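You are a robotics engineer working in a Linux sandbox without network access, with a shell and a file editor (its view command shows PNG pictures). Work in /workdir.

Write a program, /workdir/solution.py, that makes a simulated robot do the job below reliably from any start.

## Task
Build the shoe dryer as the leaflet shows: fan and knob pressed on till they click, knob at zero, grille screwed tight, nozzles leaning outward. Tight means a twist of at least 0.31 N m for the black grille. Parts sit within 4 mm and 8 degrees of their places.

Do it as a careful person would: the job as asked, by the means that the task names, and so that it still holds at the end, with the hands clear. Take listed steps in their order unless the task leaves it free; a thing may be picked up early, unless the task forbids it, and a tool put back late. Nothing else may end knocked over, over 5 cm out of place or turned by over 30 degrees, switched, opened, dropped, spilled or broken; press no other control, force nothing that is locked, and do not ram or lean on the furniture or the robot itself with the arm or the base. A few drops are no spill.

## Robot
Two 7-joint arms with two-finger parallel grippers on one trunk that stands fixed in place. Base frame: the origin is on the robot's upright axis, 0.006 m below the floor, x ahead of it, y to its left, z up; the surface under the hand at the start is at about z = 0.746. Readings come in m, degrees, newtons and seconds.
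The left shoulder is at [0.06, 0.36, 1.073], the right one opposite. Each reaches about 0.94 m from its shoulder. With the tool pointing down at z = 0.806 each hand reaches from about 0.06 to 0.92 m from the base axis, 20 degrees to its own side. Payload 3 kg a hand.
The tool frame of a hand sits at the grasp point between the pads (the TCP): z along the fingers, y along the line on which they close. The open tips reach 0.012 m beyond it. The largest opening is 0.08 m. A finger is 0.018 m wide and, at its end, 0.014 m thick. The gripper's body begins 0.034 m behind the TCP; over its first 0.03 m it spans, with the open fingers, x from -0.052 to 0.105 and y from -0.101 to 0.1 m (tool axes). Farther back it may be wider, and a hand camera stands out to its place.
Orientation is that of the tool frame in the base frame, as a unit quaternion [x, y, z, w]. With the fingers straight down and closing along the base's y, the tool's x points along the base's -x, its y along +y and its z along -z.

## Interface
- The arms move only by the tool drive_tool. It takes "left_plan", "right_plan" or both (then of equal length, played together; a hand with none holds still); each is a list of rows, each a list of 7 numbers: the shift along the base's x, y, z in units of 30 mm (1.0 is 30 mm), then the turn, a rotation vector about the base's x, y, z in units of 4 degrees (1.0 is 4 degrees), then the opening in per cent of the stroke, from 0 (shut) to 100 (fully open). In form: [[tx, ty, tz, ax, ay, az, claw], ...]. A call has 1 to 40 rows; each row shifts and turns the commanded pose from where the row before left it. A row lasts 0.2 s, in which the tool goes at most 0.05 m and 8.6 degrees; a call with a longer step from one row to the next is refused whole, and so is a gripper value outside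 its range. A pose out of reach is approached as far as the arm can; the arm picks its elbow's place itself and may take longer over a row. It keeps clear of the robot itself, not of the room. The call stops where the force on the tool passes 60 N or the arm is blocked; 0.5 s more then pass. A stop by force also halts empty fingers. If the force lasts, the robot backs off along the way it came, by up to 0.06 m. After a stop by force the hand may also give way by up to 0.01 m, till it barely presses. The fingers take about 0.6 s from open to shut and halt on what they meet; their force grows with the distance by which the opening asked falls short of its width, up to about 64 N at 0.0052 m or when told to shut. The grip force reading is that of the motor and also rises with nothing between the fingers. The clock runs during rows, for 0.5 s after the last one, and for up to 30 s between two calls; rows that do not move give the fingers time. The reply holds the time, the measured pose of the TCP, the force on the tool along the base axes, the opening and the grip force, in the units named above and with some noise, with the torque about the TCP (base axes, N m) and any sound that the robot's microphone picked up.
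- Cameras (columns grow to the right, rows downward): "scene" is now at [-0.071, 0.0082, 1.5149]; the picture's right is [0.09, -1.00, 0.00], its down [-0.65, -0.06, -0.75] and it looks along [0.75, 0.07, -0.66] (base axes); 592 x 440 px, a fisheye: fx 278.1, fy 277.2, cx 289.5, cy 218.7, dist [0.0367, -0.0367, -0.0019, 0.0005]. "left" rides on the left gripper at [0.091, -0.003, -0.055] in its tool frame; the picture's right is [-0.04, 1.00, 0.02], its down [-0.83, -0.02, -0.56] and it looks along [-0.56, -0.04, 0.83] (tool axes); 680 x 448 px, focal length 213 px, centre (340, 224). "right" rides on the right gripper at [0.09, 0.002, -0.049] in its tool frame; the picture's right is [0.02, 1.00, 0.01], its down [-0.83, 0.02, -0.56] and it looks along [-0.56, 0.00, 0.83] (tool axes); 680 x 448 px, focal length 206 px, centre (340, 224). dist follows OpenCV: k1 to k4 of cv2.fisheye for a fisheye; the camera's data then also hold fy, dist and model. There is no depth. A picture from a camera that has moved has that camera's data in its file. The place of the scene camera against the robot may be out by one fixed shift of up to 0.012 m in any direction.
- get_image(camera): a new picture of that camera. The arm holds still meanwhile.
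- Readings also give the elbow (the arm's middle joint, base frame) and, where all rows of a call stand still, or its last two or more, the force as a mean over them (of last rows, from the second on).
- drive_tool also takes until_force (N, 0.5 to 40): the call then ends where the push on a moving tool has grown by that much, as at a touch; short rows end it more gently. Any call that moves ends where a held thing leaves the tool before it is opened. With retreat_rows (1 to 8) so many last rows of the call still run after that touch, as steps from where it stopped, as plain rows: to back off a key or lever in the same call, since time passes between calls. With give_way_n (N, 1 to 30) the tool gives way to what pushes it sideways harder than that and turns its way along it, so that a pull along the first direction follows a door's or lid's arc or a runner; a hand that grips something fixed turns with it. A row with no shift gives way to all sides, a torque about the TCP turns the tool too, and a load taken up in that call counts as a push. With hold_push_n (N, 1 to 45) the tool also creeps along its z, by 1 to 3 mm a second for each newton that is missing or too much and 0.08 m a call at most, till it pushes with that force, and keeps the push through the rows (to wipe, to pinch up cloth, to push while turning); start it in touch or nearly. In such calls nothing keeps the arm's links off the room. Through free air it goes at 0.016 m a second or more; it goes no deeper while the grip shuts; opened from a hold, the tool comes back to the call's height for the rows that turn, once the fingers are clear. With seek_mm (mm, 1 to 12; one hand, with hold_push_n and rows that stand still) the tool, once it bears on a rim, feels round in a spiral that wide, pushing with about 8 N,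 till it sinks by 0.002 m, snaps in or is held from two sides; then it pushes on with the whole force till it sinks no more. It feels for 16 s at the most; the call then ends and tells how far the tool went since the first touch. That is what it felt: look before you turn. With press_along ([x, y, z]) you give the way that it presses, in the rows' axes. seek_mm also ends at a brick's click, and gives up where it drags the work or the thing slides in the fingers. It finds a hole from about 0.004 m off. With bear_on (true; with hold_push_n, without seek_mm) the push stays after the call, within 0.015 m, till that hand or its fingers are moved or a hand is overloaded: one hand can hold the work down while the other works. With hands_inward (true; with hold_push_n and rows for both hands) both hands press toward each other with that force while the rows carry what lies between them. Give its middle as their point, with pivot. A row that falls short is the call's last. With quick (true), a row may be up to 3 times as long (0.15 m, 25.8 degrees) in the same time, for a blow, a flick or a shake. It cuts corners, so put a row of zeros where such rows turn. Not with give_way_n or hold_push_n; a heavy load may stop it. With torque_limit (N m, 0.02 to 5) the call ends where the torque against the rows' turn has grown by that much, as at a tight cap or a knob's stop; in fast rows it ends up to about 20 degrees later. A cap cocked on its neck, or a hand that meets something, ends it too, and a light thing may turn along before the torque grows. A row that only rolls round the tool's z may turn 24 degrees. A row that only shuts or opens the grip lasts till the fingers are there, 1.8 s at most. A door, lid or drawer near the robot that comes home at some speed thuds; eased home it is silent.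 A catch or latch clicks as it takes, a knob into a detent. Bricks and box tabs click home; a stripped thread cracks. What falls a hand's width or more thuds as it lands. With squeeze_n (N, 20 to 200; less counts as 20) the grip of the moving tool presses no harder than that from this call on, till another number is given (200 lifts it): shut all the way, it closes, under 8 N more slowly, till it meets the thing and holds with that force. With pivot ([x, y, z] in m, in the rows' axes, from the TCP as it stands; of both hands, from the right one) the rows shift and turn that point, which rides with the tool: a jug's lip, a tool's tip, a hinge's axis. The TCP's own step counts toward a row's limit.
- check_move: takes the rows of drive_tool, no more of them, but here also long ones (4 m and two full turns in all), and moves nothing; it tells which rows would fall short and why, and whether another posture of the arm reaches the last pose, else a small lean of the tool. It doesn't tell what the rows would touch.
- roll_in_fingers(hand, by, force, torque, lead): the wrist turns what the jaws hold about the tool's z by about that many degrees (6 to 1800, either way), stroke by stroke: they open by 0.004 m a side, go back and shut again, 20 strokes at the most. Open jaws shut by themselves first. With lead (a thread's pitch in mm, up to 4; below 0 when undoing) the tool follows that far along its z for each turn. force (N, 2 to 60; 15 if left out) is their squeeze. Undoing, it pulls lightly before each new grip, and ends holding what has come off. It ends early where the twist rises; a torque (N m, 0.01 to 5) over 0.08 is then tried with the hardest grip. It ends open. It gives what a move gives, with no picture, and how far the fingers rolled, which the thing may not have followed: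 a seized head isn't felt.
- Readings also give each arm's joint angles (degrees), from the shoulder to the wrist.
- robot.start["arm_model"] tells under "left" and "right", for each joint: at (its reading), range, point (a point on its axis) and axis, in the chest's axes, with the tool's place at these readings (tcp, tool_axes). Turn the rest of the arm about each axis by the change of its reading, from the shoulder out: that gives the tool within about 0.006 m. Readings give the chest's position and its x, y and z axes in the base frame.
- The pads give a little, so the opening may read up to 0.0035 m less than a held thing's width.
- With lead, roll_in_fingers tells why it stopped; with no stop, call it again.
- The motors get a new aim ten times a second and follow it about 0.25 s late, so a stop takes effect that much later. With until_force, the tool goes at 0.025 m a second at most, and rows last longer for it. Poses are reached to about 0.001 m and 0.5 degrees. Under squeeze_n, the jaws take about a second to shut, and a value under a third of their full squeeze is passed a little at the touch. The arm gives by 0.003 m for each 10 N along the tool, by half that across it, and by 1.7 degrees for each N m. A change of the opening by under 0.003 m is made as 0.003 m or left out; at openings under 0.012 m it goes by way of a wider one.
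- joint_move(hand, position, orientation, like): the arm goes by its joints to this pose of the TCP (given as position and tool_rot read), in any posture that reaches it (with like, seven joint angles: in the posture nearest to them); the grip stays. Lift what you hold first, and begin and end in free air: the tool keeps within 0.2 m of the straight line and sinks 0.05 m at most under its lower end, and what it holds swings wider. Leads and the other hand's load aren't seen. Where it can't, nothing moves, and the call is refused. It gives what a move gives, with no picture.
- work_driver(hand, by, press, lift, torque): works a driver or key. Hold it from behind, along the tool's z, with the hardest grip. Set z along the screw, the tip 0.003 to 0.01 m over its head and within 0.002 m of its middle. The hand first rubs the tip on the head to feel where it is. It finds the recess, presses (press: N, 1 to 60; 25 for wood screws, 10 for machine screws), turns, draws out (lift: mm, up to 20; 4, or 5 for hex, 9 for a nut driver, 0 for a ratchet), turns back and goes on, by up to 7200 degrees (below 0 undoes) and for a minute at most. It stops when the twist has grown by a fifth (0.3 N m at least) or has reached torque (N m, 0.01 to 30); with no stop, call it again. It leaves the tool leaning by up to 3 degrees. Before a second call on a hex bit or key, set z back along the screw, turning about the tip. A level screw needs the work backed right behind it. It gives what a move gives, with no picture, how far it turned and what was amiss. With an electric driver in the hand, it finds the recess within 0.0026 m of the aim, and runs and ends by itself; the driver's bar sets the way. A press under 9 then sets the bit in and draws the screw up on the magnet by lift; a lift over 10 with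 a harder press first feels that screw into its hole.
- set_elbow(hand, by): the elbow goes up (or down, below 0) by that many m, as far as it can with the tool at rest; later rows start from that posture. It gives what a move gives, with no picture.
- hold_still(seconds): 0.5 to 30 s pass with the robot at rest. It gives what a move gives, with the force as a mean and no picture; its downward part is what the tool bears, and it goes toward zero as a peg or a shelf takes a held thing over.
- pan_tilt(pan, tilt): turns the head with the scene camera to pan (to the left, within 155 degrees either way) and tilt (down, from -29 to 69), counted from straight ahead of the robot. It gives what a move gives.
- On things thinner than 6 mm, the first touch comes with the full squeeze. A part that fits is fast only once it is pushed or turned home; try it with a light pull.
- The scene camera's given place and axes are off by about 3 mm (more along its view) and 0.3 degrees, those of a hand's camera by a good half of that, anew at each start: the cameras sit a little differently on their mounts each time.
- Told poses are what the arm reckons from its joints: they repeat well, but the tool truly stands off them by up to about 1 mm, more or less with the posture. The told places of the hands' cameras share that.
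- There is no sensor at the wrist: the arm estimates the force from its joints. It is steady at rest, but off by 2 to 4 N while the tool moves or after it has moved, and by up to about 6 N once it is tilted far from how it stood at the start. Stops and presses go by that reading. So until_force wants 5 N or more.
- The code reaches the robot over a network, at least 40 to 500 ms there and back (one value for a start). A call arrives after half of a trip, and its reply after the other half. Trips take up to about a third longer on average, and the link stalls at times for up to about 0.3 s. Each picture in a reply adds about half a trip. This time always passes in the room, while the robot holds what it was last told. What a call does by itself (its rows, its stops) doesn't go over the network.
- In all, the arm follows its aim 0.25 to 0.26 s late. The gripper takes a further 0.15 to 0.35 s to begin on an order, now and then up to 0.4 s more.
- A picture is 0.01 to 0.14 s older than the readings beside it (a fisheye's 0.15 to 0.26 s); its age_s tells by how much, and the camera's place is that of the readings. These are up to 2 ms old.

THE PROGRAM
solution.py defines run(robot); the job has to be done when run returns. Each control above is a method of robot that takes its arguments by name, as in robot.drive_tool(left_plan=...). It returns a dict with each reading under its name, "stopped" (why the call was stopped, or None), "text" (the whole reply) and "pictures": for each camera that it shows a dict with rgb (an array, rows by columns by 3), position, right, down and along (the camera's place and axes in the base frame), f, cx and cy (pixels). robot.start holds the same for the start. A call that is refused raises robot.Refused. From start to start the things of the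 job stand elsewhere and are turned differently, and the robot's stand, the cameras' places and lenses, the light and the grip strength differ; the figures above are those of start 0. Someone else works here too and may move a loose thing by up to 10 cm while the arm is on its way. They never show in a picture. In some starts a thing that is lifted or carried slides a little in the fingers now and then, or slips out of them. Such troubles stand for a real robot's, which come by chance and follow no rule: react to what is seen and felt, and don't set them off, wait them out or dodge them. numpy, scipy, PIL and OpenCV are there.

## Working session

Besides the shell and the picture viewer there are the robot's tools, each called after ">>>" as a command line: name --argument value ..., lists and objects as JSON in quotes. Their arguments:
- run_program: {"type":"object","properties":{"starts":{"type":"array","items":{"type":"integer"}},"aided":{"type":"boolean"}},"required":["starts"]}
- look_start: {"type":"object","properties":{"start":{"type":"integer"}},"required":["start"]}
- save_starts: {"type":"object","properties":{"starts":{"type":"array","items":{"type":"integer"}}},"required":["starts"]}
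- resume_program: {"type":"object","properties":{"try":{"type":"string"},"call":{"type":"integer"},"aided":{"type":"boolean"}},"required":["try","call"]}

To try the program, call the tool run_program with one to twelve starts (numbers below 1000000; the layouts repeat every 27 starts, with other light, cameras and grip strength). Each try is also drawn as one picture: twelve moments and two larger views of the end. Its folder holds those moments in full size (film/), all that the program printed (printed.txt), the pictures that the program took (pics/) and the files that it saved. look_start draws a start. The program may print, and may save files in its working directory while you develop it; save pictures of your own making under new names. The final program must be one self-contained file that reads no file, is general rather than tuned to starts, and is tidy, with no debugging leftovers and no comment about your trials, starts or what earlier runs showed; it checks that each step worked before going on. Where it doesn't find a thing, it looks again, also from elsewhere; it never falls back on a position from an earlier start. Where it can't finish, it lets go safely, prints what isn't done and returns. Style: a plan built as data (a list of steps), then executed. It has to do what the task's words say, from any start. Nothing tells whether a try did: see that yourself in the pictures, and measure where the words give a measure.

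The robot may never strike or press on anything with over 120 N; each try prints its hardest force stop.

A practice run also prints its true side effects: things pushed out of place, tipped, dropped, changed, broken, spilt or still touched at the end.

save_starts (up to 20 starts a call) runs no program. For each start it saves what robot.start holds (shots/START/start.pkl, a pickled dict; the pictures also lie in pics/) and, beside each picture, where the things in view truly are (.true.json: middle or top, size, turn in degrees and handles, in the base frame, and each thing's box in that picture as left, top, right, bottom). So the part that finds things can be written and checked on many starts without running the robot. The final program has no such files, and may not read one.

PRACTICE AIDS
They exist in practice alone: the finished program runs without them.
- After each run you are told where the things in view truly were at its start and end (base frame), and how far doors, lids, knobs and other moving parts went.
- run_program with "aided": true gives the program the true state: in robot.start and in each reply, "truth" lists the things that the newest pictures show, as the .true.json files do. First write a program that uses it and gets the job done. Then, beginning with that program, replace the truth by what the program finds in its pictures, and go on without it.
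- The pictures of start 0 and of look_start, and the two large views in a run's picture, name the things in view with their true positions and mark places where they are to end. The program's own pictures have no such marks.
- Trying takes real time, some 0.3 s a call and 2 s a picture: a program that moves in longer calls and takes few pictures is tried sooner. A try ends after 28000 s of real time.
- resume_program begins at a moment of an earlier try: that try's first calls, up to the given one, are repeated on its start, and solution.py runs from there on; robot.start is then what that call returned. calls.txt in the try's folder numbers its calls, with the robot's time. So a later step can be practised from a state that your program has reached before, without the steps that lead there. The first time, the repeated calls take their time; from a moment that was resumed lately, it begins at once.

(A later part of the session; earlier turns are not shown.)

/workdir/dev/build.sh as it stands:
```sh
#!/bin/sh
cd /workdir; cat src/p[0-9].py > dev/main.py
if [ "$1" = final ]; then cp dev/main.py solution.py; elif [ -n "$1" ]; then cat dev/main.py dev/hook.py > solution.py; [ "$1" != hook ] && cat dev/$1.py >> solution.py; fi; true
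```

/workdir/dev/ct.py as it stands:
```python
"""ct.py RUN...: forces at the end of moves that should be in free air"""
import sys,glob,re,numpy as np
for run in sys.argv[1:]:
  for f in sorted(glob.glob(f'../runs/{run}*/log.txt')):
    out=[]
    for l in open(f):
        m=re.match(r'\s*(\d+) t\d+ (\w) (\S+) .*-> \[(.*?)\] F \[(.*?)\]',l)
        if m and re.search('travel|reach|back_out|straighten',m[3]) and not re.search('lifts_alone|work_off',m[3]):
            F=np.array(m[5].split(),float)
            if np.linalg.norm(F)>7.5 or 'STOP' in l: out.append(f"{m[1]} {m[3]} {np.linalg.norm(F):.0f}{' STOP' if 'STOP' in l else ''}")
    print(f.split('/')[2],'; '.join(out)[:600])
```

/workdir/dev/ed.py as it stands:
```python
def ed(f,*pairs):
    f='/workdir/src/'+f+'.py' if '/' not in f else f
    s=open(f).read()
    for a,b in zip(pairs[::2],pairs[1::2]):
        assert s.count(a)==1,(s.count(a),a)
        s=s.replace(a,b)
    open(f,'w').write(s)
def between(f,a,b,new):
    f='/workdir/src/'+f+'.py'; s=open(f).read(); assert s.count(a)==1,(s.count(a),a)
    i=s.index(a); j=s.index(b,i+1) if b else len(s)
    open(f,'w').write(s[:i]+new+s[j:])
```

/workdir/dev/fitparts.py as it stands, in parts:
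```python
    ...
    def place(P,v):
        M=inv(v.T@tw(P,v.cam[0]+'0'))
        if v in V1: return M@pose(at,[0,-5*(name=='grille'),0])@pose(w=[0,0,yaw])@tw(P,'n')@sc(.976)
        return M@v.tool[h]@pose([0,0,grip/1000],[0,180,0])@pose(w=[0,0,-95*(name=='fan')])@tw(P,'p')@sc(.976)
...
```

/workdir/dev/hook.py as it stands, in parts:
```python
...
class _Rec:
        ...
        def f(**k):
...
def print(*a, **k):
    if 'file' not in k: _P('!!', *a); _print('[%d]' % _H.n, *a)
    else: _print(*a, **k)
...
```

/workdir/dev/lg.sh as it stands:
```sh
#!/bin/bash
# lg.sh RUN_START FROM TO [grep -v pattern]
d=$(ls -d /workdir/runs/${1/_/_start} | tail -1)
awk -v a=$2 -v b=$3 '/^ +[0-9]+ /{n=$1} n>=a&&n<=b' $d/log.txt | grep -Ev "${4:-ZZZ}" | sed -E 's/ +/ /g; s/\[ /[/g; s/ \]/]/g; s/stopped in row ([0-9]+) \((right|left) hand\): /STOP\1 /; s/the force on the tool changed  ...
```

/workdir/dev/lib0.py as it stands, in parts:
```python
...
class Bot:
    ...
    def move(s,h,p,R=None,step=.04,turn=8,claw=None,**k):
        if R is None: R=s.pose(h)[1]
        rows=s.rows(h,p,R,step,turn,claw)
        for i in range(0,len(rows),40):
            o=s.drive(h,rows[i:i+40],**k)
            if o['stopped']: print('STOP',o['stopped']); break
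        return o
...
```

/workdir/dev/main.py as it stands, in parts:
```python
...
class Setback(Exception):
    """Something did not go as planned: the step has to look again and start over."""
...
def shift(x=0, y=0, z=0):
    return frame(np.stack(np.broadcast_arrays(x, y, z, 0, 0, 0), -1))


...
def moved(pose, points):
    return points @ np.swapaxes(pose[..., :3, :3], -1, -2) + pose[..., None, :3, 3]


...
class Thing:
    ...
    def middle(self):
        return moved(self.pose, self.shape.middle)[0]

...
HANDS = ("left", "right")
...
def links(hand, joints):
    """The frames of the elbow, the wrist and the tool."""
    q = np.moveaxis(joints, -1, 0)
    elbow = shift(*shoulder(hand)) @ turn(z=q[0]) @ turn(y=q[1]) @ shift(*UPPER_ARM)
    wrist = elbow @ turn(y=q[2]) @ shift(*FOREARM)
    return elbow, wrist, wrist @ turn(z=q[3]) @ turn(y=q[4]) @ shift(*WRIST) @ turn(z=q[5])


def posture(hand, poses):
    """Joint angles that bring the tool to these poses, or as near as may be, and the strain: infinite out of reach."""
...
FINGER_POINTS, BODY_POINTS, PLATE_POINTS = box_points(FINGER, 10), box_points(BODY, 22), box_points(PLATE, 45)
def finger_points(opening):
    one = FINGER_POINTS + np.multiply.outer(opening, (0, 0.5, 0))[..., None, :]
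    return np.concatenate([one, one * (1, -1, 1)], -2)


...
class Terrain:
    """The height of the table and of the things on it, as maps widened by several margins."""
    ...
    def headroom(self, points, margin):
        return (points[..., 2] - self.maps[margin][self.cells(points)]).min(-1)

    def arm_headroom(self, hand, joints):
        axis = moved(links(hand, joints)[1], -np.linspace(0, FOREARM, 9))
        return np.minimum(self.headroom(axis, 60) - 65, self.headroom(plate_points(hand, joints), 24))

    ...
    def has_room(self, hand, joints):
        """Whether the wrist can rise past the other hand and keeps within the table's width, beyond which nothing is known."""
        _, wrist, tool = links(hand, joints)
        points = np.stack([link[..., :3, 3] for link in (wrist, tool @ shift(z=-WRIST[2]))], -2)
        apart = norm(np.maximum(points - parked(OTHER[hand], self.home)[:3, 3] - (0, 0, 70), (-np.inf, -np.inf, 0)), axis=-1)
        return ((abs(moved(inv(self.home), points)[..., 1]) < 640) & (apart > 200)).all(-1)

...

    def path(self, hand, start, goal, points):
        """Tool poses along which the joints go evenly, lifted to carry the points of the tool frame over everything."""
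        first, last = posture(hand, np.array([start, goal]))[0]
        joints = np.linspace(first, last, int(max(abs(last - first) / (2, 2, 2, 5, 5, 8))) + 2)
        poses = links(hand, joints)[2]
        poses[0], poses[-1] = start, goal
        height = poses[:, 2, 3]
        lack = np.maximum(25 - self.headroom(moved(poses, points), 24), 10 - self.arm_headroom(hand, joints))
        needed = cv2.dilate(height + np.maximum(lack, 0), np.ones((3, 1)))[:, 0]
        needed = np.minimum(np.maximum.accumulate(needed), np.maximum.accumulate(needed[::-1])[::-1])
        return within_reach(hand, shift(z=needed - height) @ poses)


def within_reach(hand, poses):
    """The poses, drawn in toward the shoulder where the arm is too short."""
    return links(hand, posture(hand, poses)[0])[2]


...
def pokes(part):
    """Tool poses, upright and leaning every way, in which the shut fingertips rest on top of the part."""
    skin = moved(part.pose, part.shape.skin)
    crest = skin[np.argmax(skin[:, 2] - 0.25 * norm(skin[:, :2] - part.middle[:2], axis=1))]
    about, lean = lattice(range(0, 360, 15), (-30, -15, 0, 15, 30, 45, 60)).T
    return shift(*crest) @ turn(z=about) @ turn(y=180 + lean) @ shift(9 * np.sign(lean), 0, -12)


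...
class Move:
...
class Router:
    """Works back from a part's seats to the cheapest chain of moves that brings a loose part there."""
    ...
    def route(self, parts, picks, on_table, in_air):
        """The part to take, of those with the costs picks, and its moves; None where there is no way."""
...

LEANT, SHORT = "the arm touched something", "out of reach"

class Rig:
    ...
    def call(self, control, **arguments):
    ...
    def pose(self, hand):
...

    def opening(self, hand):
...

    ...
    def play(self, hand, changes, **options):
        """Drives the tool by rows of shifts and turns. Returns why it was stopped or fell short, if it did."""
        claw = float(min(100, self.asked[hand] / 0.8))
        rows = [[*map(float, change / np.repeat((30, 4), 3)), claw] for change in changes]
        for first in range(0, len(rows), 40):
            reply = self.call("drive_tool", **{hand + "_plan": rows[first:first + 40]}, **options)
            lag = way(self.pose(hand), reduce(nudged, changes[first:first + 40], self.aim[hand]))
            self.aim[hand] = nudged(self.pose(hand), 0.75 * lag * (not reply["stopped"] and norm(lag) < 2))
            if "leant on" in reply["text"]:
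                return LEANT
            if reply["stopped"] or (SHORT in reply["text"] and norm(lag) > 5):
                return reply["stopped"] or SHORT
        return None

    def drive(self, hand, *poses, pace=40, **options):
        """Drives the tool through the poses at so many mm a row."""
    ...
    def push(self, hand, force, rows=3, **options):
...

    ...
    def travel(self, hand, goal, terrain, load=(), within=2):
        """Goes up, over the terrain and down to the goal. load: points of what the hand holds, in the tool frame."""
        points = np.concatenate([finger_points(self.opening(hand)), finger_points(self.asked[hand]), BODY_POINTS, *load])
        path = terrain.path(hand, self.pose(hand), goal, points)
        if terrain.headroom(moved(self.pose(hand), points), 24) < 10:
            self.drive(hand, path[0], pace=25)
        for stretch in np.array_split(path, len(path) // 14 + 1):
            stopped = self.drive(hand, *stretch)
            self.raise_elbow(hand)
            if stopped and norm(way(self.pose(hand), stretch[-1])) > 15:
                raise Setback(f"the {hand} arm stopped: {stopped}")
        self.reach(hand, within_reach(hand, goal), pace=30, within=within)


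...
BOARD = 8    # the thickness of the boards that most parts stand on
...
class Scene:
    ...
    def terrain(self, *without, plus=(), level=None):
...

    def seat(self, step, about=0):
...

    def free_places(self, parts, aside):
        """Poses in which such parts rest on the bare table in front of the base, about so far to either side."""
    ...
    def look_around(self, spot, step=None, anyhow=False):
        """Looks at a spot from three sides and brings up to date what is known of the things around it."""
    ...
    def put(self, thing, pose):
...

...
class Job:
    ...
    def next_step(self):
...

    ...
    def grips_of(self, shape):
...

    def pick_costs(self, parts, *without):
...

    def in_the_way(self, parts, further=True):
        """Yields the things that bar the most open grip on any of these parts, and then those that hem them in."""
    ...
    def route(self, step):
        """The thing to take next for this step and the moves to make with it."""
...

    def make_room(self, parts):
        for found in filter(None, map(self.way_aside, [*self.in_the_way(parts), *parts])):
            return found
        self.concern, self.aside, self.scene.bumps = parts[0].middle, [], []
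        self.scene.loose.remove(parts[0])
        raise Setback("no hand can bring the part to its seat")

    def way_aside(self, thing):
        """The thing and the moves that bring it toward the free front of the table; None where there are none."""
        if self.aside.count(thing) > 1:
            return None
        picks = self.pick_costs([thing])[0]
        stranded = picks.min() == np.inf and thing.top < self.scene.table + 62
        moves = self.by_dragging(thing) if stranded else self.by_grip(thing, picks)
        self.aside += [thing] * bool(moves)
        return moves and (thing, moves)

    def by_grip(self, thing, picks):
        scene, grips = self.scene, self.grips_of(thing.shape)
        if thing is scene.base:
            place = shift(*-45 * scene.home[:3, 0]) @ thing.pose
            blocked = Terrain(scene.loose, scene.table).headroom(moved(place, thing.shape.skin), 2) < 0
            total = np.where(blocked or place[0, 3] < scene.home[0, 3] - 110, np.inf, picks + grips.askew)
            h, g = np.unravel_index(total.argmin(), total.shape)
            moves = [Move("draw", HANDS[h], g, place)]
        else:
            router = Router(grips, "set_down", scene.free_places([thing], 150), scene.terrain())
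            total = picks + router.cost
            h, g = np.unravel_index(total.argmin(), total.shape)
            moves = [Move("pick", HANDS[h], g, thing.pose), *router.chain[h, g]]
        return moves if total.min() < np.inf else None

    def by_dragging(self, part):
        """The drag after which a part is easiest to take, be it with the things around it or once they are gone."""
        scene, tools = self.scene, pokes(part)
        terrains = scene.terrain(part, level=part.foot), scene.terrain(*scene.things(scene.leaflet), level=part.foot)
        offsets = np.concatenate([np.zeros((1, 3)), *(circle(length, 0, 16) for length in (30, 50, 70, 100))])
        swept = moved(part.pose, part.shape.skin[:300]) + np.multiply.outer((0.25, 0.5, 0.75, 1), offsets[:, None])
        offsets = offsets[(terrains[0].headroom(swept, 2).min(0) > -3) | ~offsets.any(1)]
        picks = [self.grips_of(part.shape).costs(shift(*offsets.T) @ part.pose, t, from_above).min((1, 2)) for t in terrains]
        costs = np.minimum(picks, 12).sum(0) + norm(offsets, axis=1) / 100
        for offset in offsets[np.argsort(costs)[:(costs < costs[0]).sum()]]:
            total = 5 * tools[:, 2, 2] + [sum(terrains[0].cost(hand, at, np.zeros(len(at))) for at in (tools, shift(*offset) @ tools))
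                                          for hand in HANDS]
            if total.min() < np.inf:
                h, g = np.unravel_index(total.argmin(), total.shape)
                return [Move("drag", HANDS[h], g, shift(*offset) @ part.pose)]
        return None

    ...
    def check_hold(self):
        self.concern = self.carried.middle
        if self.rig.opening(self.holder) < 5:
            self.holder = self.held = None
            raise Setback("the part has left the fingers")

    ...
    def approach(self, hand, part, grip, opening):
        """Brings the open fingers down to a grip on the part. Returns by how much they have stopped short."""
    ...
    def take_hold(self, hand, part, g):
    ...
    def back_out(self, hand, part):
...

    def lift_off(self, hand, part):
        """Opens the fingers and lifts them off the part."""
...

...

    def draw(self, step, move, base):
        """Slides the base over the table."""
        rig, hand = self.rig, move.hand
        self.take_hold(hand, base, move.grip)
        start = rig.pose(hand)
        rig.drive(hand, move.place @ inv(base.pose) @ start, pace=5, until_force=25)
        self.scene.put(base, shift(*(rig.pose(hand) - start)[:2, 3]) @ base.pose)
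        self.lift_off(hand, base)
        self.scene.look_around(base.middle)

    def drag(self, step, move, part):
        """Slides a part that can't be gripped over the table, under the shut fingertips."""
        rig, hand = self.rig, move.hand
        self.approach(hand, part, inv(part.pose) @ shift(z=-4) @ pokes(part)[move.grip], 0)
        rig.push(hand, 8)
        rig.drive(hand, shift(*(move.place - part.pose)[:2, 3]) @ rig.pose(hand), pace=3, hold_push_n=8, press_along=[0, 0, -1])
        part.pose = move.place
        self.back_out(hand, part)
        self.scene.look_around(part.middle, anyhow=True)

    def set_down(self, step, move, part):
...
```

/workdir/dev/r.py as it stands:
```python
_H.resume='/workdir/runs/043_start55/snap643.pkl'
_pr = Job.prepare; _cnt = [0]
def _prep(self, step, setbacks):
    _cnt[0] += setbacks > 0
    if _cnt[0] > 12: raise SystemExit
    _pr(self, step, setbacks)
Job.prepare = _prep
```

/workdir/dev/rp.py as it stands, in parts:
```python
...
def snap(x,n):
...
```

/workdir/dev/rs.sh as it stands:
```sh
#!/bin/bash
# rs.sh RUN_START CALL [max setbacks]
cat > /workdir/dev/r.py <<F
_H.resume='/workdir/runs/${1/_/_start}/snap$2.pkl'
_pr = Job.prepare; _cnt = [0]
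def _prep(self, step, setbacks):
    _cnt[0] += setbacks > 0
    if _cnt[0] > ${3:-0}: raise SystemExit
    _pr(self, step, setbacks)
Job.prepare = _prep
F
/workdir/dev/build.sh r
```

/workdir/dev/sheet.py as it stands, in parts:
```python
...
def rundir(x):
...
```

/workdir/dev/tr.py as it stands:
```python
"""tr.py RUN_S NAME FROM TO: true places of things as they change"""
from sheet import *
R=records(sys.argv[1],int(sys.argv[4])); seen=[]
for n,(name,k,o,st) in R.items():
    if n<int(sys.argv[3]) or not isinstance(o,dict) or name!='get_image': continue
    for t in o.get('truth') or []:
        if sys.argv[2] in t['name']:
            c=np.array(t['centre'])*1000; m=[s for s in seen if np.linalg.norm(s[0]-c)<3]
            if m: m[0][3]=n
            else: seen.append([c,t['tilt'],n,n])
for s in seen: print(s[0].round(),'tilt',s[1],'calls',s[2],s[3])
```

```bash
cd /workdir/dev; cat > t11.py <<'E'
from rp import *
def lifted(T,hand,poses,points):
    joints,strain=posture(hand,poses); height=poses[:,2,3]
    lack=np.maximum(25-T.headroom(moved(poses,points),24),10-T.arm_headroom(hand,joints))
    needed=cv2.dilate(height+np.maximum(lack,0),np.ones((3,1)))[:,0]
    needed=np.minimum(np.maximum.accumulate(needed),np.maximum.accumulate(needed[::-1])[::-1])
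    return needed, (strain[1:-1]<np.inf).all()
def go(x):
  out=[]
  ks=sorted(int(f.split('snap')[1][:-4]) for f in glob.glob(rundir(x)+'/snap*.pkl'))
  for k in ks[1:]:
    j=snap(x,k); sc=j.scene; step=j.next_step()
    if j.held or j.concern is not None: continue
    try: part,moves=j.route(step)
    except Setback: continue
    if [m.action for m in moves]!=['pick','insert']: continue
    g=j.grips_of(part.shape).poses[moves[0].grip]; hand=moves[0].hand
    start=shift(z=17)@part.pose@g; goal=shift(z=max(step.depth+22,sc.base.top+12-sc.seat(step)[2,3]))@moves[1].place@g
    T=sc.terrain(part); points=np.concatenate([finger_points(30.),BODY_POINTS,moved(inv(g),part.shape.skin[:400])])
    first,last=posture(hand,np.array([start,goal]))[0]
    joints=np.linspace(first,last,int(max(abs(last-first)/(2,2,2,5,5,8)))+2); poses=links(hand,joints)[2]; poses[0],poses[-1]=start,goal
    t=np.linspace(0,1,len(poses)); bow=np.sin(np.pi*t); off=start[2,3]-17-part.foot+sc.table; s=f'{x} {step.name:20s} n{len(t)} end {goal[2,3]-off:.0f} '
    flat=shift(z=np.minimum(start[2,3],goal[2,3])-poses[:,2,3])@poses; flat[0],flat[-1]=start,goal
    for P,d in ((poses,0),(flat,0),(flat,60),(flat,120),(flat,180)):
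        n,ok=lifted(T,hand,shift(x=-d*bow)@P,points); s+=f' | {d}: {n.mean()-off:.0f}/{n.max()-off:.0f}{"" if ok else "x"}'
    out.append(s)
  return '\n'.join(out)
from multiprocessing import Pool
for r in Pool(2).imap(go,sys.argv[1:]): print(r,flush=True)
E
python3 t11.py 046_98 046_107 046_102 046_100
```

```text
046_98 filter               n19 end 89  | 0: 122/132 | 0: 122/132 | 60: 118/131 | 120: 104/125 | 180: 104/125
046_98 grille               n27 end 89  | 0: 95/102 | 0: 95/102 | 60: 95/103 | 120: 88/103 | 180: 61/102
046_98 knob                 n16 end 89  | 0: 107/128 | 0: 107/128 | 60: 91/102 | 120: 86/101 | 180: 81/100x
046_98 first cartridge      n47 end 89  | 0: 87/112 | 0: 87/112 | 60: 68/112 | 120: 68/112 | 180: 59/112
046_98 first long duct      n21 end 100  | 0: 104/108 | 0: 104/108 | 60: 103/108 | 120: 76/112 | 180: 75/112
046_98 second long duct     n19 end 100  | 0: 81/108 | 0: 75/108 | 60: 48/101 | 120: 44/101 | 180: 44/101
046_98 first high nozzle    n24 end 210  | 0: 183/211 | 0: 183/211 | 60: 166/211 | 120: 126/211 | 180: 114/211
046_98 second high nozzle   n22 end 210  | 0: 146/212 | 0: 144/212 | 60: 150/212 | 120: 139/212 | 180: 125/212
046_98 first short duct     n16 end 100  | 0: 221/291 | 0: 220/291 | 60: 210/291 | 120: 195/291 | 180: 179/284
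046_98 first low nozzle     n22 end 154  | 0: 157/219 | 0: 157/219 | 60: 141/173 | 120: 115/166 | 180: 73/166
046_107 filter               n31 end 93  | 0: 103/135 | 0: 103/135 | 60: 75/106 | 120: 74/106 | 180: 68/106
046_107 grille               n14 end 93  | 0: 104/106 | 0: 104/106 | 60: 102/106 | 120: 92/106 | 180: 64/106
046_107 knob                 n21 end 93  | 0: 98/106 | 0: 98/106 | 60: 95/106 | 120: 76/104 | 180: 71/104
046_107 first cartridge      n40 end 93  | 0: 87/117 | 0: 85/117 | 60: 72/117 | 120: 70/117 | 180: 59/106
046_107 second cartridge     n16 end 93  | 0: 107/112 | 0: 107/112 | 60: 105/112 | 120: 93/107 | 180: 92/107x
046_107 first long duct      n16 end 103  | 0: 130/171 | 0: 130/171 | 60: 130/171 | 120: 129/170 | 180: 126/170
046_107 second long duct     n8 end 103  | 0: 81/106 | 0: 73/106 | 60: 100/111 | 120: 100/111 | 180: 108/111
046_107 first high nozzle    n25 end 219  | 0: 153/221 | 0: 152/221 | 60: 152/221 | 120: 136/221 | 180: 88/221
046_107 second high nozzle   n28 end 219  | 0: 150/224 | 0: 147/224 | 60: 146/223 | 120: 138/222 | 180: 116/222
046_107 first short duct     n20 end 103  | 0: 185/304 | 0: 184/304 | 60: 109/181 | 120: 74/106 | 180: 52/106
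046_107 second short duct    n8 end 103  | 0: 224/273 | 0: 224/273 | 60: 177/250 | 120: 160/250 | 180: 156/250
046_107 first low nozzle     n17 end 160  | 0: 214/301 | 0: 214/301 | 60: 171/193 | 120: 160/180 | 180: 148/165
046_107 second low nozzle    n21 end 160  | 0: 233/298 | 0: 233/298 | 60: 185/193 | 120: 170/190 | 180: 167/184
046_102 filter               n25 end 91  | 0: 78/104 | 0: 78/104 | 60: 75/104 | 120: 73/103 | 180: 60/103
046_102 grille               n18 end 90  | 0: 101/103 | 0: 101/103 | 60: 102/103 | 120: 101/103 | 180: 90/103x
046_102 knob                 n16 end 91  | 0: 95/104 | 0: 95/104 | 60: 97/104x | 120: 91/102x | 180: 86/102x
046_102 first cartridge      n37 end 91  | 0: 91/114 | 0: 91/114 | 60: 73/114 | 120: 67/114 | 180: 57/114
046_102 first long duct      n39 end 101  | 0: 101/108 | 0: 101/108 | 60: 101/109 | 120: 104/113 | 180: 63/114
046_102 first high nozzle    n21 end 213  | 0: 143/215 | 0: 140/215 | 60: 164/215 | 120: 169/215 | 180: 147/215
046_102 second high nozzle   n13 end 214  | 0: 148/215 | 0: 141/215 | 60: 138/215 | 120: 80/215 | 180: 86/215
046_102 first short duct     n20 end 101  | 0: 195/294 | 0: 195/294 | 60: 105/193 | 120: 75/103 | 180: 50/103
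046_102 second short duct    n13 end 101  | 0: 69/103 | 0: 59/103 | 60: 47/103 | 120: 43/103 | 180: 41/103
046_102 second low nozzle    n22 end 157  | 0: 224/293 | 0: 224/293 | 60: 186/199 | 120: 178/187 | 180: 177/184
046_100 filter               n20 end 89  | 0: 110/130 | 0: 110/130 | 60: 84/125 | 120: 77/102 | 180: 75/102x
046_100 grille               n21 end 89  | 0: 90/120 | 0: 90/120 | 60: 80/102 | 120: 69/102 | 180: 53/102x
046_100 first cartridge      n32 end 90  | 0: 113/165 | 0: 113/165 | 60: 89/114 | 120: 72/113 | 180: 59/103
046_100 second cartridge     n19 end 89  | 0: 139/165 | 0: 139/165 | 60: 85/101 | 120: 86/102 | 180: 86/102
046_100 first long duct      n21 end 101  | 0: 89/102 | 0: 89/102 | 60: 91/113 | 120: 92/113 | 180: 93/111
046_100 second long duct     n19 end 100  | 0: 70/102 | 0: 57/102 | 60: 56/102 | 120: 55/102 | 180: 56/102
046_100 first high nozzle    n19 end 210  | 0: 176/212 | 0: 176/212 | 60: 176/212 | 120: 145/212 | 180: 141/212
046_100 second high nozzle   n11 end 210  | 0: 149/211 | 0: 147/211 | 60: 149/211 | 120: 123/211 | 180: 88/211
046_100 first short duct     n18 end 100  | 0: 202/289 | 0: 201/289 | 60: 145/196 | 120: 77/102 | 180: 77/102
046_100 second short duct    n16 end 100  | 0: 115/198 | 0: 109/198 | 60: 50/102 | 120: 50/102 | 180: 45/102
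046_100 first low nozzle     n16 end 154  | 0: 215/288 | 0: 215/288 | 60: 171/187 | 120: 167/175 | 180: 165/171
046_100 second low nozzle    n28 end 154  | 0: 212/268 | 0: 212/268 | 60: 186/204 | 120: 179/182 | 180: 179/181
```

```bash
cd /workdir/dev; cat > e.py <<'E'
from ed import *
between('p3','    def path(self','def within_reach','''    def lifted(self, hand, poses, points):
        """The poses of a path, raised in one arch to carry the arm and these points of the tool frame over everything."""
        height, arm = poses[:, 2, 3], self.arm_headroom(hand, posture(hand, poses)[0])
        lack = np.maximum(25 - self.headroom(moved(poses, points), 24), 10 - arm)
        needed = cv2.dilate(height + np.maximum(lack, 0), np.ones((3, 1)))[:, 0]
        needed = np.minimum(np.maximum.accumulate(needed), np.maximum.accumulate(needed[::-1])[::-1])
        return within_reach(hand, shift(z=needed - height) @ poses)

    def path(self, hand, start, goal, points, loaded):
        """Tool poses along which the joints go evenly. A load goes round in front of tall things, to stay low."""
        first, last = posture(hand, np.array([start, goal]))[0]
        count = int(max(abs(last - first) / (2, 2, 2, 5, 5, 8))) + 2
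        poses = links(hand, np.linspace(first, last, max(count, 20 * loaded)))[2]
        poses[0], poses[-1] = start, goal
        paths = {0: self.lifted(hand, poses, points)}
        for depth in (60, 110, 160) * loaded:
            path = self.lifted(hand, shift(x=-depth * np.sin(np.linspace(0, np.pi, len(poses)))) @ poses, points)
            joints, strain = posture(hand, path[1:-1])
            if strain.max() < np.inf and self.has_room(hand, joints).all() and (inv(self.home) @ path)[:, 0, 3].min() > -200:
                paths[depth] = path
        return paths[min(paths, key=lambda depth: paths[depth][:, 2, 3].mean() + paths[depth][:, 2, 3].max() + depth / 4)]


''')
ed('p4','LEANT, SHORT = "the arm touched something", "out of reach"','LEANT, SHORT, DROPPED = "the arm touched something", "out of reach", "the part has left the fingers"',
'''            if "leant on" in reply["text"]:
''','''            if "left the tool" in reply["text"]:
                self.call("hold_still", seconds=1)
                if not self.asked[hand] and self.opening(hand) < 5:
                    raise Setback(DROPPED)
            if "leant on" in reply["text"]:
''',
'terrain.path(hand, self.pose(hand), goal, points)','terrain.path(hand, self.pose(hand), goal, points, bool(load))',
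'raise Setback("the part has left the fingers")','raise Setback(DROPPED)')
between('p4','    def make_room(self','    def by_dragging(self','''    def make_room(self, parts):
        scene, away = self.scene, -np.sign(parts[0].middle[1])
        beside = norm(parts[0].middle - scene.base.middle) < 280
        for thing in [*self.in_the_way(parts), *parts] + [scene.base] * int(beside):
            found = self.way_aside(thing, away)
            if found:
                return found
        self.concern, self.aside, scene.bumps = parts[0].middle, [], []
        scene.loose.remove(parts[0])
        raise Setback("no hand can bring the part to its seat")

    def way_aside(self, thing, side=0):
        """What to take hold of and the moves that bring a thing toward the free front of the table, if there are any."""
        if self.aside.count(thing) > 1:
            return None
        found = self.by_sliding(side) if thing is self.scene.base else self.by_carrying(thing) or self.by_dragging(thing)
        self.aside += [thing] * bool(found)
        return found

    def by_sliding(self, side):
        """The base is drawn forward, and a little to the given side, by a socket or by a duct that stands in one."""
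        scene, base = self.scene, self.scene.base
        ahead, aside, _ = moved(inv(scene.home), base.middle)[0]
        handles = [base, *(thing for thing in scene.seated.values() if thing.shape.kind.reversible)]
        costs = [self.pick_costs([t])[0] + self.grips_of(t.shape).askew + (t.top - base.top) / 20 for t in handles]
        handle, total = min(zip(handles, costs), key=lambda pair: pair[1].min())
        h, g = np.unravel_index(total.argmin(), total.shape)
        for across in (28 * side * (side * aside < 40), 0):
            slide = scene.home @ shift(-45, across) @ inv(scene.home)
            free = Terrain(scene.loose, scene.table).headroom(moved(slide @ base.pose, base.shape.skin), 2) >= 0
            if free and ahead > -65 and total.min() < np.inf:
                return handle, [Move("draw", HANDS[h], g, slide @ handle.pose)]
        return None

    def by_carrying(self, part):
        router = Router(self.grips_of(part.shape), "set_down", self.scene.free_places([part], 150), self.scene.terrain())
        total = self.pick_costs([part])[0] + router.cost
        h, g = np.unravel_index(total.argmin(), total.shape)
        return (part, [Move("pick", HANDS[h], g, part.pose), *router.chain[h, g]]) if total.min() < np.inf else None

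''')
ed('p4','''        scene, tools = self.scene, pokes(part)
''','''        scene, tools = self.scene, pokes(part)
        if part.top > scene.table + 62 or self.pick_costs([part]).min() < np.inf:
            return None
''','return [Move("drag", HANDS[h], g, shift(*offset) @ part.pose)]','return part, [Move("drag", HANDS[h], g, shift(*offset) @ part.pose)]')
between('p4','    def draw(self','    def drag(self','''    def draw(self, step, move, handle):
        """Slides the base over the table."""
        rig, hand, base = self.rig, move.hand, self.scene.base
        self.take_hold(hand, handle, move.grip)
        start = rig.pose(hand)
        rig.drive(hand, move.place @ inv(handle.pose) @ start, pace=5, until_force=25)
        self.scene.put(base, shift(*(rig.pose(hand) - start)[:2, 3]) @ base.pose)
        self.lift_off(hand, handle)
        self.scene.look_around(base.middle)

''')
E
python3 e.py; ./rs.sh 046_98 791 12; W=200 ./lg.sh 046_93 524 531
```

```text
 524 t715 R carry/travel/drive 9 [-96.8 2.4 264.4] -> [679.6 -115.4 1042.8] F [0.3 0.3 0.3] Tz -0.07 w35.3 E3
 525 t717 R carry/travel/drive 5 [-113.7 4.4 -105.9] -> [566. -110.7 936.9] F [0. 1.3 0.6] Tz -0.21 w35.3 E11
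 526 t718 R carry/travel/drive 3 [-111. 0.9 0.1] -> [455.6 -110. 937.8] F [1.9 0.3 2.8] Tz -0.15 w35.3 E10
 527 img right hand_over/watch/look
 held short duct 0.58 0.6 [0. 0.7 0. 0.1 -0. -0.1] 
 528 t720 L hand_over/travel/drive 7 [71.5 -185.9 -19.2] -> [411.8 194.4 1071.] F [-0.4 0.9 1.5] Tz -0.14 w49.3 E14
 529 t722 L hand_over/travel/drive 8 [25.1 -105.5 -61.9] -> [435.9 114.5 1038.3] F [0.4 1.5 2.8] Tz -0.12 w49.3 E2 heard: thud STOP6 the held thing left the tool; the commanded pose is now the measure
!! second short duct: the left arm stopped: STOP6 the held thing left the tool; the commanded pose is now the measured one
== STEP second short duct 1 call 529 t 721.6 cpu 121
!! withdrawing: the part has left the fingers
 530 t723 L fly/travel/drive 4 [-33.3 106.2 37.9] -> [402.9 220.6 1076.2] F [1.2 0.5 1.4] Tz -0.17 w49.3 E9
 531 t725 L fly/travel/drive 5 [-62.7 159.5 13.8] -> [340.2 380. 1090.3] F [0.2 0.7 1.6] Tz -0.13 w49.3 E4
```

>>> resume_program --try "046_start98" --call 791 --aided true

```text
start 98: the program ran to its end; ended at 1794 s after 224 calls; force stops 0; side effects: none; picture: runs/047_start98/film.png
truly, at the start (base frame, m): shoe dryer base middle [0.7, 0.027, 0.778], turned -98.0 degrees; short black duct middle [0.846, -0.375, 0.753], turned -105.0 degrees; teal nozzle middle [0.842, 0.375, 0.796], turned 80.0 degrees; short black duct middle [0.813, -0.194, 0.784], turned -94.0 degrees; teal nozzle middle [0.771, 0.388, 0.796], turned 80.0 degrees; long white duct middle [0.788, -0.267, 0.812], turned 28.0 degrees; teal nozzle middle [0.822, 0.263, 0.796], turned -100.0 degrees; long white duct middle [0.724, -0.354, 0.812], turned 100.0 degrees; teal nozzle middle [0.751, 0.276, 0.796], turned -100.0 degrees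; yellow charcoal cartridge middle [0.732, -0.296, 0.77], turned 36.0 degrees; yellow charcoal cartridge middle [0.562, -0.303, 0.77], turned -98.0 degrees; blue filter middle [0.696, 0.439, 0.755], turned 35.0 degrees; white fan wheel middle [0.604, -0.205, 0.76], turned -98.0 degrees; black grille middle [0.607, 0.243, 0.764], turned 42.0 degrees; orange timer knob middle [0.692, 0.361, 0.756], turned 33.0 degrees; duct board middle [0.673, -0.252, 0.749], turned -98.0 degrees
truly, at the end (base frame, m): shoe dryer base middle [0.628, 0.002, 0.778], turned -89.0 degrees; short black duct middle [0.558, -0.079, 0.833], turned -89.0 degrees; teal nozzle middle [0.559, -0.092, 0.9], turned -89.0 degrees; short black duct middle [0.556, 0.081, 0.833], turned -90.0 degrees; teal nozzle middle [0.868, 0.07, 0.761], turned 86.0 degrees; long white duct middle [0.698, 0.082, 0.861], turned 90.0 degrees; teal nozzle middle [0.698, 0.095, 0.956], turned 90.0 degrees; long white duct middle [0.7, -0.077, 0.861], turned -89.0 degrees; teal nozzle middle [0.7, -0.09, 0.956], turned -89.0 degrees; yellow charcoal cartridge middle [0.628, -0.079, 0.787], turned -34.0 degrees; yellow charcoal cartridge middle [0.627, 0.082, 0.787], turned -32.0 degrees; blue filter middle [0.628, 0.002, 0.803], turned 18.0 degrees; black grille middle [0.628, 0.002, 0.812], turned 18.0 degrees; orange timer knob middle [0.55, 0.001, 0.804], turned -90.0 degrees
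[852] second low nozzle: no hand can bring the part to its seat
[866] second low nozzle: no hand can bring the part to its seat
[881] second low nozzle: no hand can bring the part to its seat
[897] second low nozzle: no hand can bring the part to its seat
[913] second low nozzle: no hand can bring the part to its seat
[929] second low nozzle: no hand can bring the part to its seat
[945] second low nozzle: no hand can bring the part to its seat
[961] second low nozzle: no hand can bring the part to its seat
[978] second low nozzle: no hand can bring the part to its seat
[993] second low nozzle: no hand can bring the part to its seat
[1009] second low nozzle: no hand can bring the part to its seat
[1015] Not done: second low nozzle
[1015] time 1793.9 cpu 116
```

```bash
cd /workdir/dev; W=190 ./lg.sh 047_98 791 1300 | grep  "ROUTE\|LOAD\|!!\|search\|STOP\|draw/drive\|drag/" | head -50; python3 ct.py 047; python3 tr.py 047_98 board 791 1200
```

```text
 search nozzle (array([867.1, 70. , 763.7]), 'err [-0.9 -0. 2.7] yaw -0 tilt 75.0/73')
 ROUTE short duct [639.6 115.3 833.7] draw left g532 lean0
 817 t1403 L draw/drive 11 [-47.9 -21.6 1.1] until_force=25 -> [596.5 98.1 866.9] F [12.8 5.7 1.4] Tz 1.16 w35.6 E23
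 ROUTE short duct [598.2 99.1 833.1] draw left g532 lean0
 837 t1437 L draw/drive 11 [-48.4 -21.5 0.4] until_force=25 -> [554.5 80.5 866.7] F [11.4 4.3 4.3] Tz 0.95 w35.6 E13
!! second low nozzle: no hand can bring the part to its seat
 search nozzle (array([867.4, 69.6, 762.7]), 'err [-0.6 -0.4 1.7] yaw -1 tilt 75.0/73')
!! second low nozzle: no hand can bring the part to its seat
 search nozzle (array([867.3, 69.5, 762.2]), 'err [-0.7 -0.5 1.2] yaw -0 tilt 75.0/73')
!! second low nozzle: no hand can bring the part to its seat
 search nozzle (array([867.6, 70. , 762.8]), 'err [-0.4 -0. 1.8] yaw -1 tilt 75.0/73')
!! second low nozzle: no hand can bring the part to its seat
 search nozzle (array([867.5, 70.1, 762.5]), 'err [-0.5 0.1 1.5] yaw -0 tilt 75.0/73')
!! second low nozzle: no hand can bring the part to its seat
 search nozzle (array([867.7, 69.8, 762.9]), 'err [-0.3 -0.2 1.9] yaw -0 tilt 75.0/73')
!! second low nozzle: no hand can bring the part to its seat
 search nozzle (array([867.3, 69.9, 763.]), 'err [-0.7 -0.1 2.] yaw -0 tilt 75.0/73')
!! second low nozzle: no hand can bring the part to its seat
 search nozzle (array([867.2, 69.9, 763.8]), 'err [-0.8 -0.1 2.8] yaw -0 tilt 75.0/73')
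!! second low nozzle: no hand can bring the part to its seat
 search nozzle (array([867.6, 70.4, 762.4]), 'err [-0.4 0.4 1.4] yaw -0 tilt 75.0/73')
!! second low nozzle: no hand can bring the part to its seat
 search nozzle (array([867.1, 69.7, 762.8]), 'err [-0.9 -0.3 1.8] yaw -0 tilt 75.0/73')
!! second low nozzle: no hand can bring the part to its seat
 search nozzle (array([868.2, 69.3, 760.2]), 'err [0.2 -0.7 -0.8] yaw -1 tilt 75.0/73')
!! second low nozzle: no hand can bring the part to its seat
!! Not done: second low nozzle
!! time 1793.9 cpu 116
047_start98 
[718. 335. 750.] tilt 0 calls 805 834
[ 673. -252.  749.] tilt 0 calls 824 852
```

```bash
cd /workdir/dev; cat > e.py <<'E'
from ed import *
ed('p4','28 * side * (side * aside < 40)','35 * side * (side * aside < 50)','ahead > -65','ahead > -65 - 60 * abs(side)',
'if self.aside.count(thing) > 1:','if self.aside.count(thing) > 1 + 2 * abs(side) * (thing is self.scene.base):')
E
python3 e.py; ./rs.sh 046_98 791 4
```

```text
(no output)
```

>>> resume_program --try "046_start98" --call 791 --aided true

```text
start 98: the program ran to its end; ended at 1841 s after 273 calls; force stops 0; side effects: none; picture: runs/048_start98/film.png
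truly, at the start (base frame, m): shoe dryer base middle [0.7, 0.027, 0.778], turned -98.0 degrees; short black duct middle [0.846, -0.375, 0.753], turned -105.0 degrees; teal nozzle middle [0.842, 0.375, 0.796], turned 80.0 degrees; short black duct middle [0.813, -0.194, 0.784], turned -94.0 degrees; teal nozzle middle [0.771, 0.388, 0.796], turned 80.0 degrees; long white duct middle [0.788, -0.267, 0.812], turned 28.0 degrees; teal nozzle middle [0.822, 0.263, 0.796], turned -100.0 degrees; long white duct middle [0.724, -0.354, 0.812], turned 100.0 degrees; teal nozzle middle [0.751, 0.276, 0.796], turned -100.0 degrees; yellow charcoal cartridge middle [0.732, -0.296, 0.77], turned 36.0 degrees; yellow charcoal cartridge middle [0.562, -0.303, 0.77], turned -98.0 degrees; blue filter middle [0.696, 0.439, 0.755], turned 35.0 degrees; white fan wheel middle [0.604, -0.205, 0.76], turned -98.0 degrees; black grille middle [0.607, 0.243, 0.764], turned 42.0 degrees; orange timer knob middle [0.692, 0.361, 0.756], turned 33.0 degrees; duct board middle [0.673, -0.252, 0.749], turned -98.0 degrees
truly, at the end (base frame, m): shoe dryer base middle [0.582, -0.032, 0.778], turned -87.0 degrees; short black duct middle [0.516, -0.115, 0.833], turned -87.0 degrees; teal nozzle middle [0.517, -0.128, 0.9], turned -87.0 degrees; short black duct middle [0.507, 0.045, 0.833], turned -89.0 degrees; teal nozzle middle [0.876, 0.087, 0.761], turned 90.0 degrees; long white duct middle [0.649, 0.052, 0.861], turned 92.0 degrees; teal nozzle middle [0.648, 0.065, 0.956], turned 93.0 degrees; long white duct middle [0.657, -0.108, 0.861], turned -87.0 degrees; teal nozzle middle [0.658, -0.121, 0.956], turned -87.0 degrees; yellow charcoal cartridge middle [0.586, -0.112,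 0.787], turned -32.0 degrees; yellow charcoal cartridge middle [0.578, 0.048, 0.787], turned -30.0 degrees; blue filter middle [0.583, -0.031, 0.803], turned 21.0 degrees; black grille middle [0.582, -0.032, 0.812], turned 20.0 degrees; orange timer knob middle [0.504, -0.036, 0.804], turned -87.0 degrees; shoe dryer leaflet middle [1.011, 0.141, 0.872], turned -96.0 degrees; nozzle board middle [0.7, 0.372, 0.75], turned -103.0 degrees
[979] second low nozzle: the part was set down too often
[1033] second low nozzle: no hand can bring the part to its seat
[1047] second low nozzle: no hand can bring the part to its seat
[1064] second low nozzle: no hand can bring the part to its seat
```

```bash
cd /workdir/dev; W=190 ./lg.sh 048_98 791 1300 | grep  "ROUTE\|LOAD\|!!\|search\|STOP\|draw/drive\|drag/" | head -50; python3 ct.py 048; python3 tr.py 048_98 board 791 1200
```

```text
 search nozzle (array([867.6, 69.7, 763.1]), 'err [-0.4 -0.3 2.1] yaw -1 tilt 75.0/73')
 ROUTE short duct [639.8 115.2 833.8] draw left g532 lean0
 816 t1396 L draw/drive 12 [-48.7 -29.3 1.3] until_force=25 -> [595.1 91.5 867.2] F [11. 6.5 2.9] Tz 1.0 w35.6 E24
 ROUTE short duct [595. 92.5 833.3] draw left g532 lean0
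 834 t1429 L draw/drive 12 [-49.7 -28.3 0.7] until_force=25 -> [550.9 68.1 867.1] F [11. 6.2 3.5] Tz 1.18 w35.6 E18
 ROUTE short duct [552.2 70. 832.2] draw right g532 lean0
 859 t1467 R draw/drive 12 [-48.8 -28.7 -0.2] until_force=25 -> [505.8 44.3 865.4] F [10.7 8.3 -1.] Tz 0.89 w35.6 E4
 ROUTE nozzle [867.6 69.7 763.1] drag left g62 lean60
 883 t1505 L approach/lower/drive 4 [-0.1 0.2 -18.1] until_force=6 -> [865.7 64.6 798.7] F [0. -1. 1.5] Tz 0.34 w0.0 E25 STOP4 force
 884 t1506 L approach/lower/drive 1 [-0.9 -0.1 -3.9] until_force=6 -> [865.5 64.4 798.7] F [0.3 -0.5 2.] Tz 0.31 w0.0 E24 STOP1 force
 886 t1508 L drag/push 3 [0. 0. 0.] hold_push_n=9.5 -> [865.6 64.5 798.7] F [-2. 0.1 10.] Tz 0.27 w0.0 E25
 887 t1515 L drag/drive 35 [-73. 72. 0.] hold_push_n=8 -> [792.4 136.1 761.9] F [1.9 -5.3 7.8] Tz 0.28 w0.0 E61
 888 t1517 L drag/back_out/drive 6 [-0.2 -0.1 61.5] -> [791. 137.8 820.3] F [0.1 -1.7 1.2] Tz 0.1 w0.0 E63
 search nozzle (array([867.1, 76.4, 762.2]), 'err [-0.9 0.4 1.2] yaw -1 tilt 75.0/73')
 ROUTE nozzle [867.1 76.4 762.2] drag left g62 lean60
 902 t1542 L approach/lower/drive 4 [-0.1 -0.1 -17.9] until_force=6 -> [864.3 70.7 798.8] F [1.5 -1.9 2.9] Tz 0.25 w0.0 E35 STOP4 force
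 903 t1543 L approach/lower/drive 1 [-0.3 0.4 -4.8] until_force=6 -> [864.7 71.2 798.7] F [0.9 -1.5 2.8] Tz 0.25 w0.0 E35 STOP1 force
 905 t1545 L drag/push 3 [0. 0. 0.] hold_push_n=10.9 -> [864.6 71.2 798.7] F [-0.1 -1.6 10.4] Tz 0.28 w0.0 E36
 906 t1552 L drag/drive 35 [-72.8 72.9 0.] hold_push_n=8 -> [791.6 143.4 762.4] F [1.7 -4. 6.8] Tz 0.3 w0.0 E80
 907 t1554 L drag/back_out/drive 6 [-0.2 -0.1 60.2] -> [790.5 144.6 819.7] F [0. -1.5 1.5] Tz 0.15 w0.0 E81
 search nozzle (array([866.6, 80.8, 762.1]), 'err [-0.4 -0.2 1.1] yaw -1 tilt 75.0/73')
 ROUTE nozzle [866.6 80.8 762.1] drag left g62 lean60
 921 t1578 L approach/lower/drive 4 [0. -0. -18.] until_force=6 -> [864.4 75.9 799.] F [0.6 -1. 2.6] Tz 0.12 w0.0 E43 STOP4 force
 922 t1580 L approach/lower/drive 2 [-0.2 -0.7 -5.2] until_force=6 -> [864.4 74.9 798.7] F [0.5 -0.7 2.2] Tz 0.08 w0.0 E42 STOP2 force
 924 t1581 L drag/push 3 [0. 0. 0.] hold_push_n=10.6 -> [864.9 75. 798.8] F [-1.6 -0.6 9.4] Tz 0.12 w0.0 E42
 925 t1587 L drag/drive 25 [-66.7 28.8 0.1] hold_push_n=8 -> [797. 105.2 765.5] F [0.4 -2.1 1.6] Tz 0.18 w0.0 E90
 926 t1589 L drag/back_out/drive 5 [0.3 0.2 57.] -> [797. 105.3 822.5] F [-0.5 -0.5 1.3] Tz 0.19 w0.0 E91
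 search nozzle (array([866.8, 80.7, 762.7]), 'err [-1.2 -0.3 1.7] yaw -0 tilt 75.0/73')
 ROUTE nozzle [866.8 80.7 762.7] drag left g62 lean60
 942 t1618 L approach/lower/drive 4 [-0.2 -0.1 -17.9] until_force=6 -> [864.4 75.5 798.8] F [0.4 0.3 0.8] Tz 0.16 w0.0 E62 STOP4 force
 943 t1619 L approach/lower/drive 1 [-0.3 -0.4 -4.4] until_force=6 -> [864.3 75.5 798.7] F [0.7 0. 1.] Tz 0.19 w0.0 E61 STOP1 force
 945 t1620 L drag/push 3 [0. 0. 0.] hold_push_n=8.8 -> [864.5 75.6 798.6] F [-1.5 0.5 10.] Tz 0.07 w0.0 E61
 946 t1626 L drag/drive 25 [-67.2 27.8 -0.1] hold_push_n=8 -> [796.9 102.8 767.2] F [-0.2 -0.3 1.9] Tz 0.08 w0.0 E127
 947 t1628 L drag/back_out/drive 5 [-0.1 -0. 55.8] -> [796. 103.1 822.9] F [0.9 -0.7 4.] Tz 0.11 w0.0 E127
 search nozzle (array([867.5, 80.4, 762.7]), 'err [-1.5 -0.6 1.7] yaw -1 tilt 75.0/73')
 ROUTE nozzle [867.5 80.4 762.7] drag left g62 lean60
 964 t1655 L approach/lower/drive 4 [0.1 0.1 -18.] until_force=6 -> [865.5 75.4 798.9] F [0. -1.2 2.9] Tz 0.08 w0.0 E46 STOP4 force
 965 t1656 L approach/lower/drive 1 [-0. -0. -4.5] until_force=6 -> [865.8 75.5 798.9] F [-0.3 -0.9 2.1] Tz 0.08 w0.0 E46 STOP1 force
 967 t1658 L drag/push 3 [0. 0. 0.] hold_push_n=10.9 -> [866. 75.6 798.8] F [-1.1 -0.9 9.] Tz 0.13 w0.0 E47
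 968 t1664 L drag/drive 25 [-67.4 27.3 -0.1] hold_push_n=8 -> [798.4 102.6 767.4] F [0.4 -1.4 1.9] Tz 0.28 w0.0 E101
 969 t1665 L drag/back_out/drive 5 [-0. -0. 55.6] -> [798.2 103. 822.7] F [-0.2 -0.5 0.1] Tz 0.08 w0.0 E100
 search nozzle (array([868.3, 80.6, 762.6]), 'err [-0.7 -0.4 1.6] yaw -1 tilt 75.0/73')
!! second low nozzle: the part was set down too often
 ROUTE nozzle [868.2 80.7 762.5] drag left g62 lean60
 999 t1716 L approach/lower/drive 4 [-0. -0.1 -18.2] until_force=6 -> [866.3 75.2 798.8] F [-0.1 -1.5 3.3] Tz 0.15 w0.0 E24 STOP4 force
 1000 t1717 L approach/lower/drive 1 [-0.6 -0. -4.6] until_force=6 -> [866. 75.2 798.7] F [0.5 -1.2 2.7] Tz 0.09 w0.0 E25 STOP1 force
 1002 t1718 L drag/push 3 [0. 0. 0.] hold_push_n=11.3 -> [866.1 75.3 798.6] F [-0.7 -1.2 10.4] Tz 0.03 w0.0 E24
 1003 t1724 L drag/drive 25 [-66.7 28.4 -0.1] hold_push_n=8 -> [798.4 103. 766.2] F [0.4 -0.8 2.] Tz 0.14 w0.0 E59
 1004 t1726 L drag/back_out/drive 5 [-0.1 -0. 56.6] -> [797.9 102.7 822.] F [-0.1 -1.2 1.5] Tz -0.07 w0.0 E58
 search nozzle (array([869.6, 81. , 761.6]), 'err [-0.4 -0. 0.6] yaw -1 tilt 75.0/73')
048_start98 
[718. 335. 750.] tilt 0 calls 801 885
[ 673. -252.  749.] tilt 0 calls 823 856
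[ 672. -260.  749.] tilt 0 calls 865 870
[707. 357. 750.] tilt 0 calls 892 904
[703. 366. 750.] tilt 0 calls 911 1021
[700. 372. 750.] tilt 0 calls 1028 1064
```

```bash
cd /workdir/dev; cat > e.py <<'E'
from ed import *
between('p4','    def drag(self','    def set_down(self','''    def drag(self, step, move, part):
        """Slides a part that can't be gripped over the table, under the shut fingertips, as long as they stay on it."""
        rig, hand = self.rig, move.hand
        self.approach(hand, part, inv(part.pose) @ shift(z=-4) @ pokes(part)[move.grip], 0)
        rig.push(hand, 8)
        stretch, level = shift(*(move.place - part.pose)[:2, 3] / 5), rig.pose(hand)[2, 3]
        for _ in range(5):
            rig.drive(hand, stretch @ rig.pose(hand), pace=3, hold_push_n=8, press_along=[0, 0, -1])
            if rig.pose(hand)[2, 3] < level - BOARD - 2:
                break
            part.pose = stretch @ part.pose
        self.back_out(hand, part)
        self.scene.look_around(part.middle, anyhow=True)

''')
E
python3 e.py; ./build.sh hook
```

```text
(no output)
```

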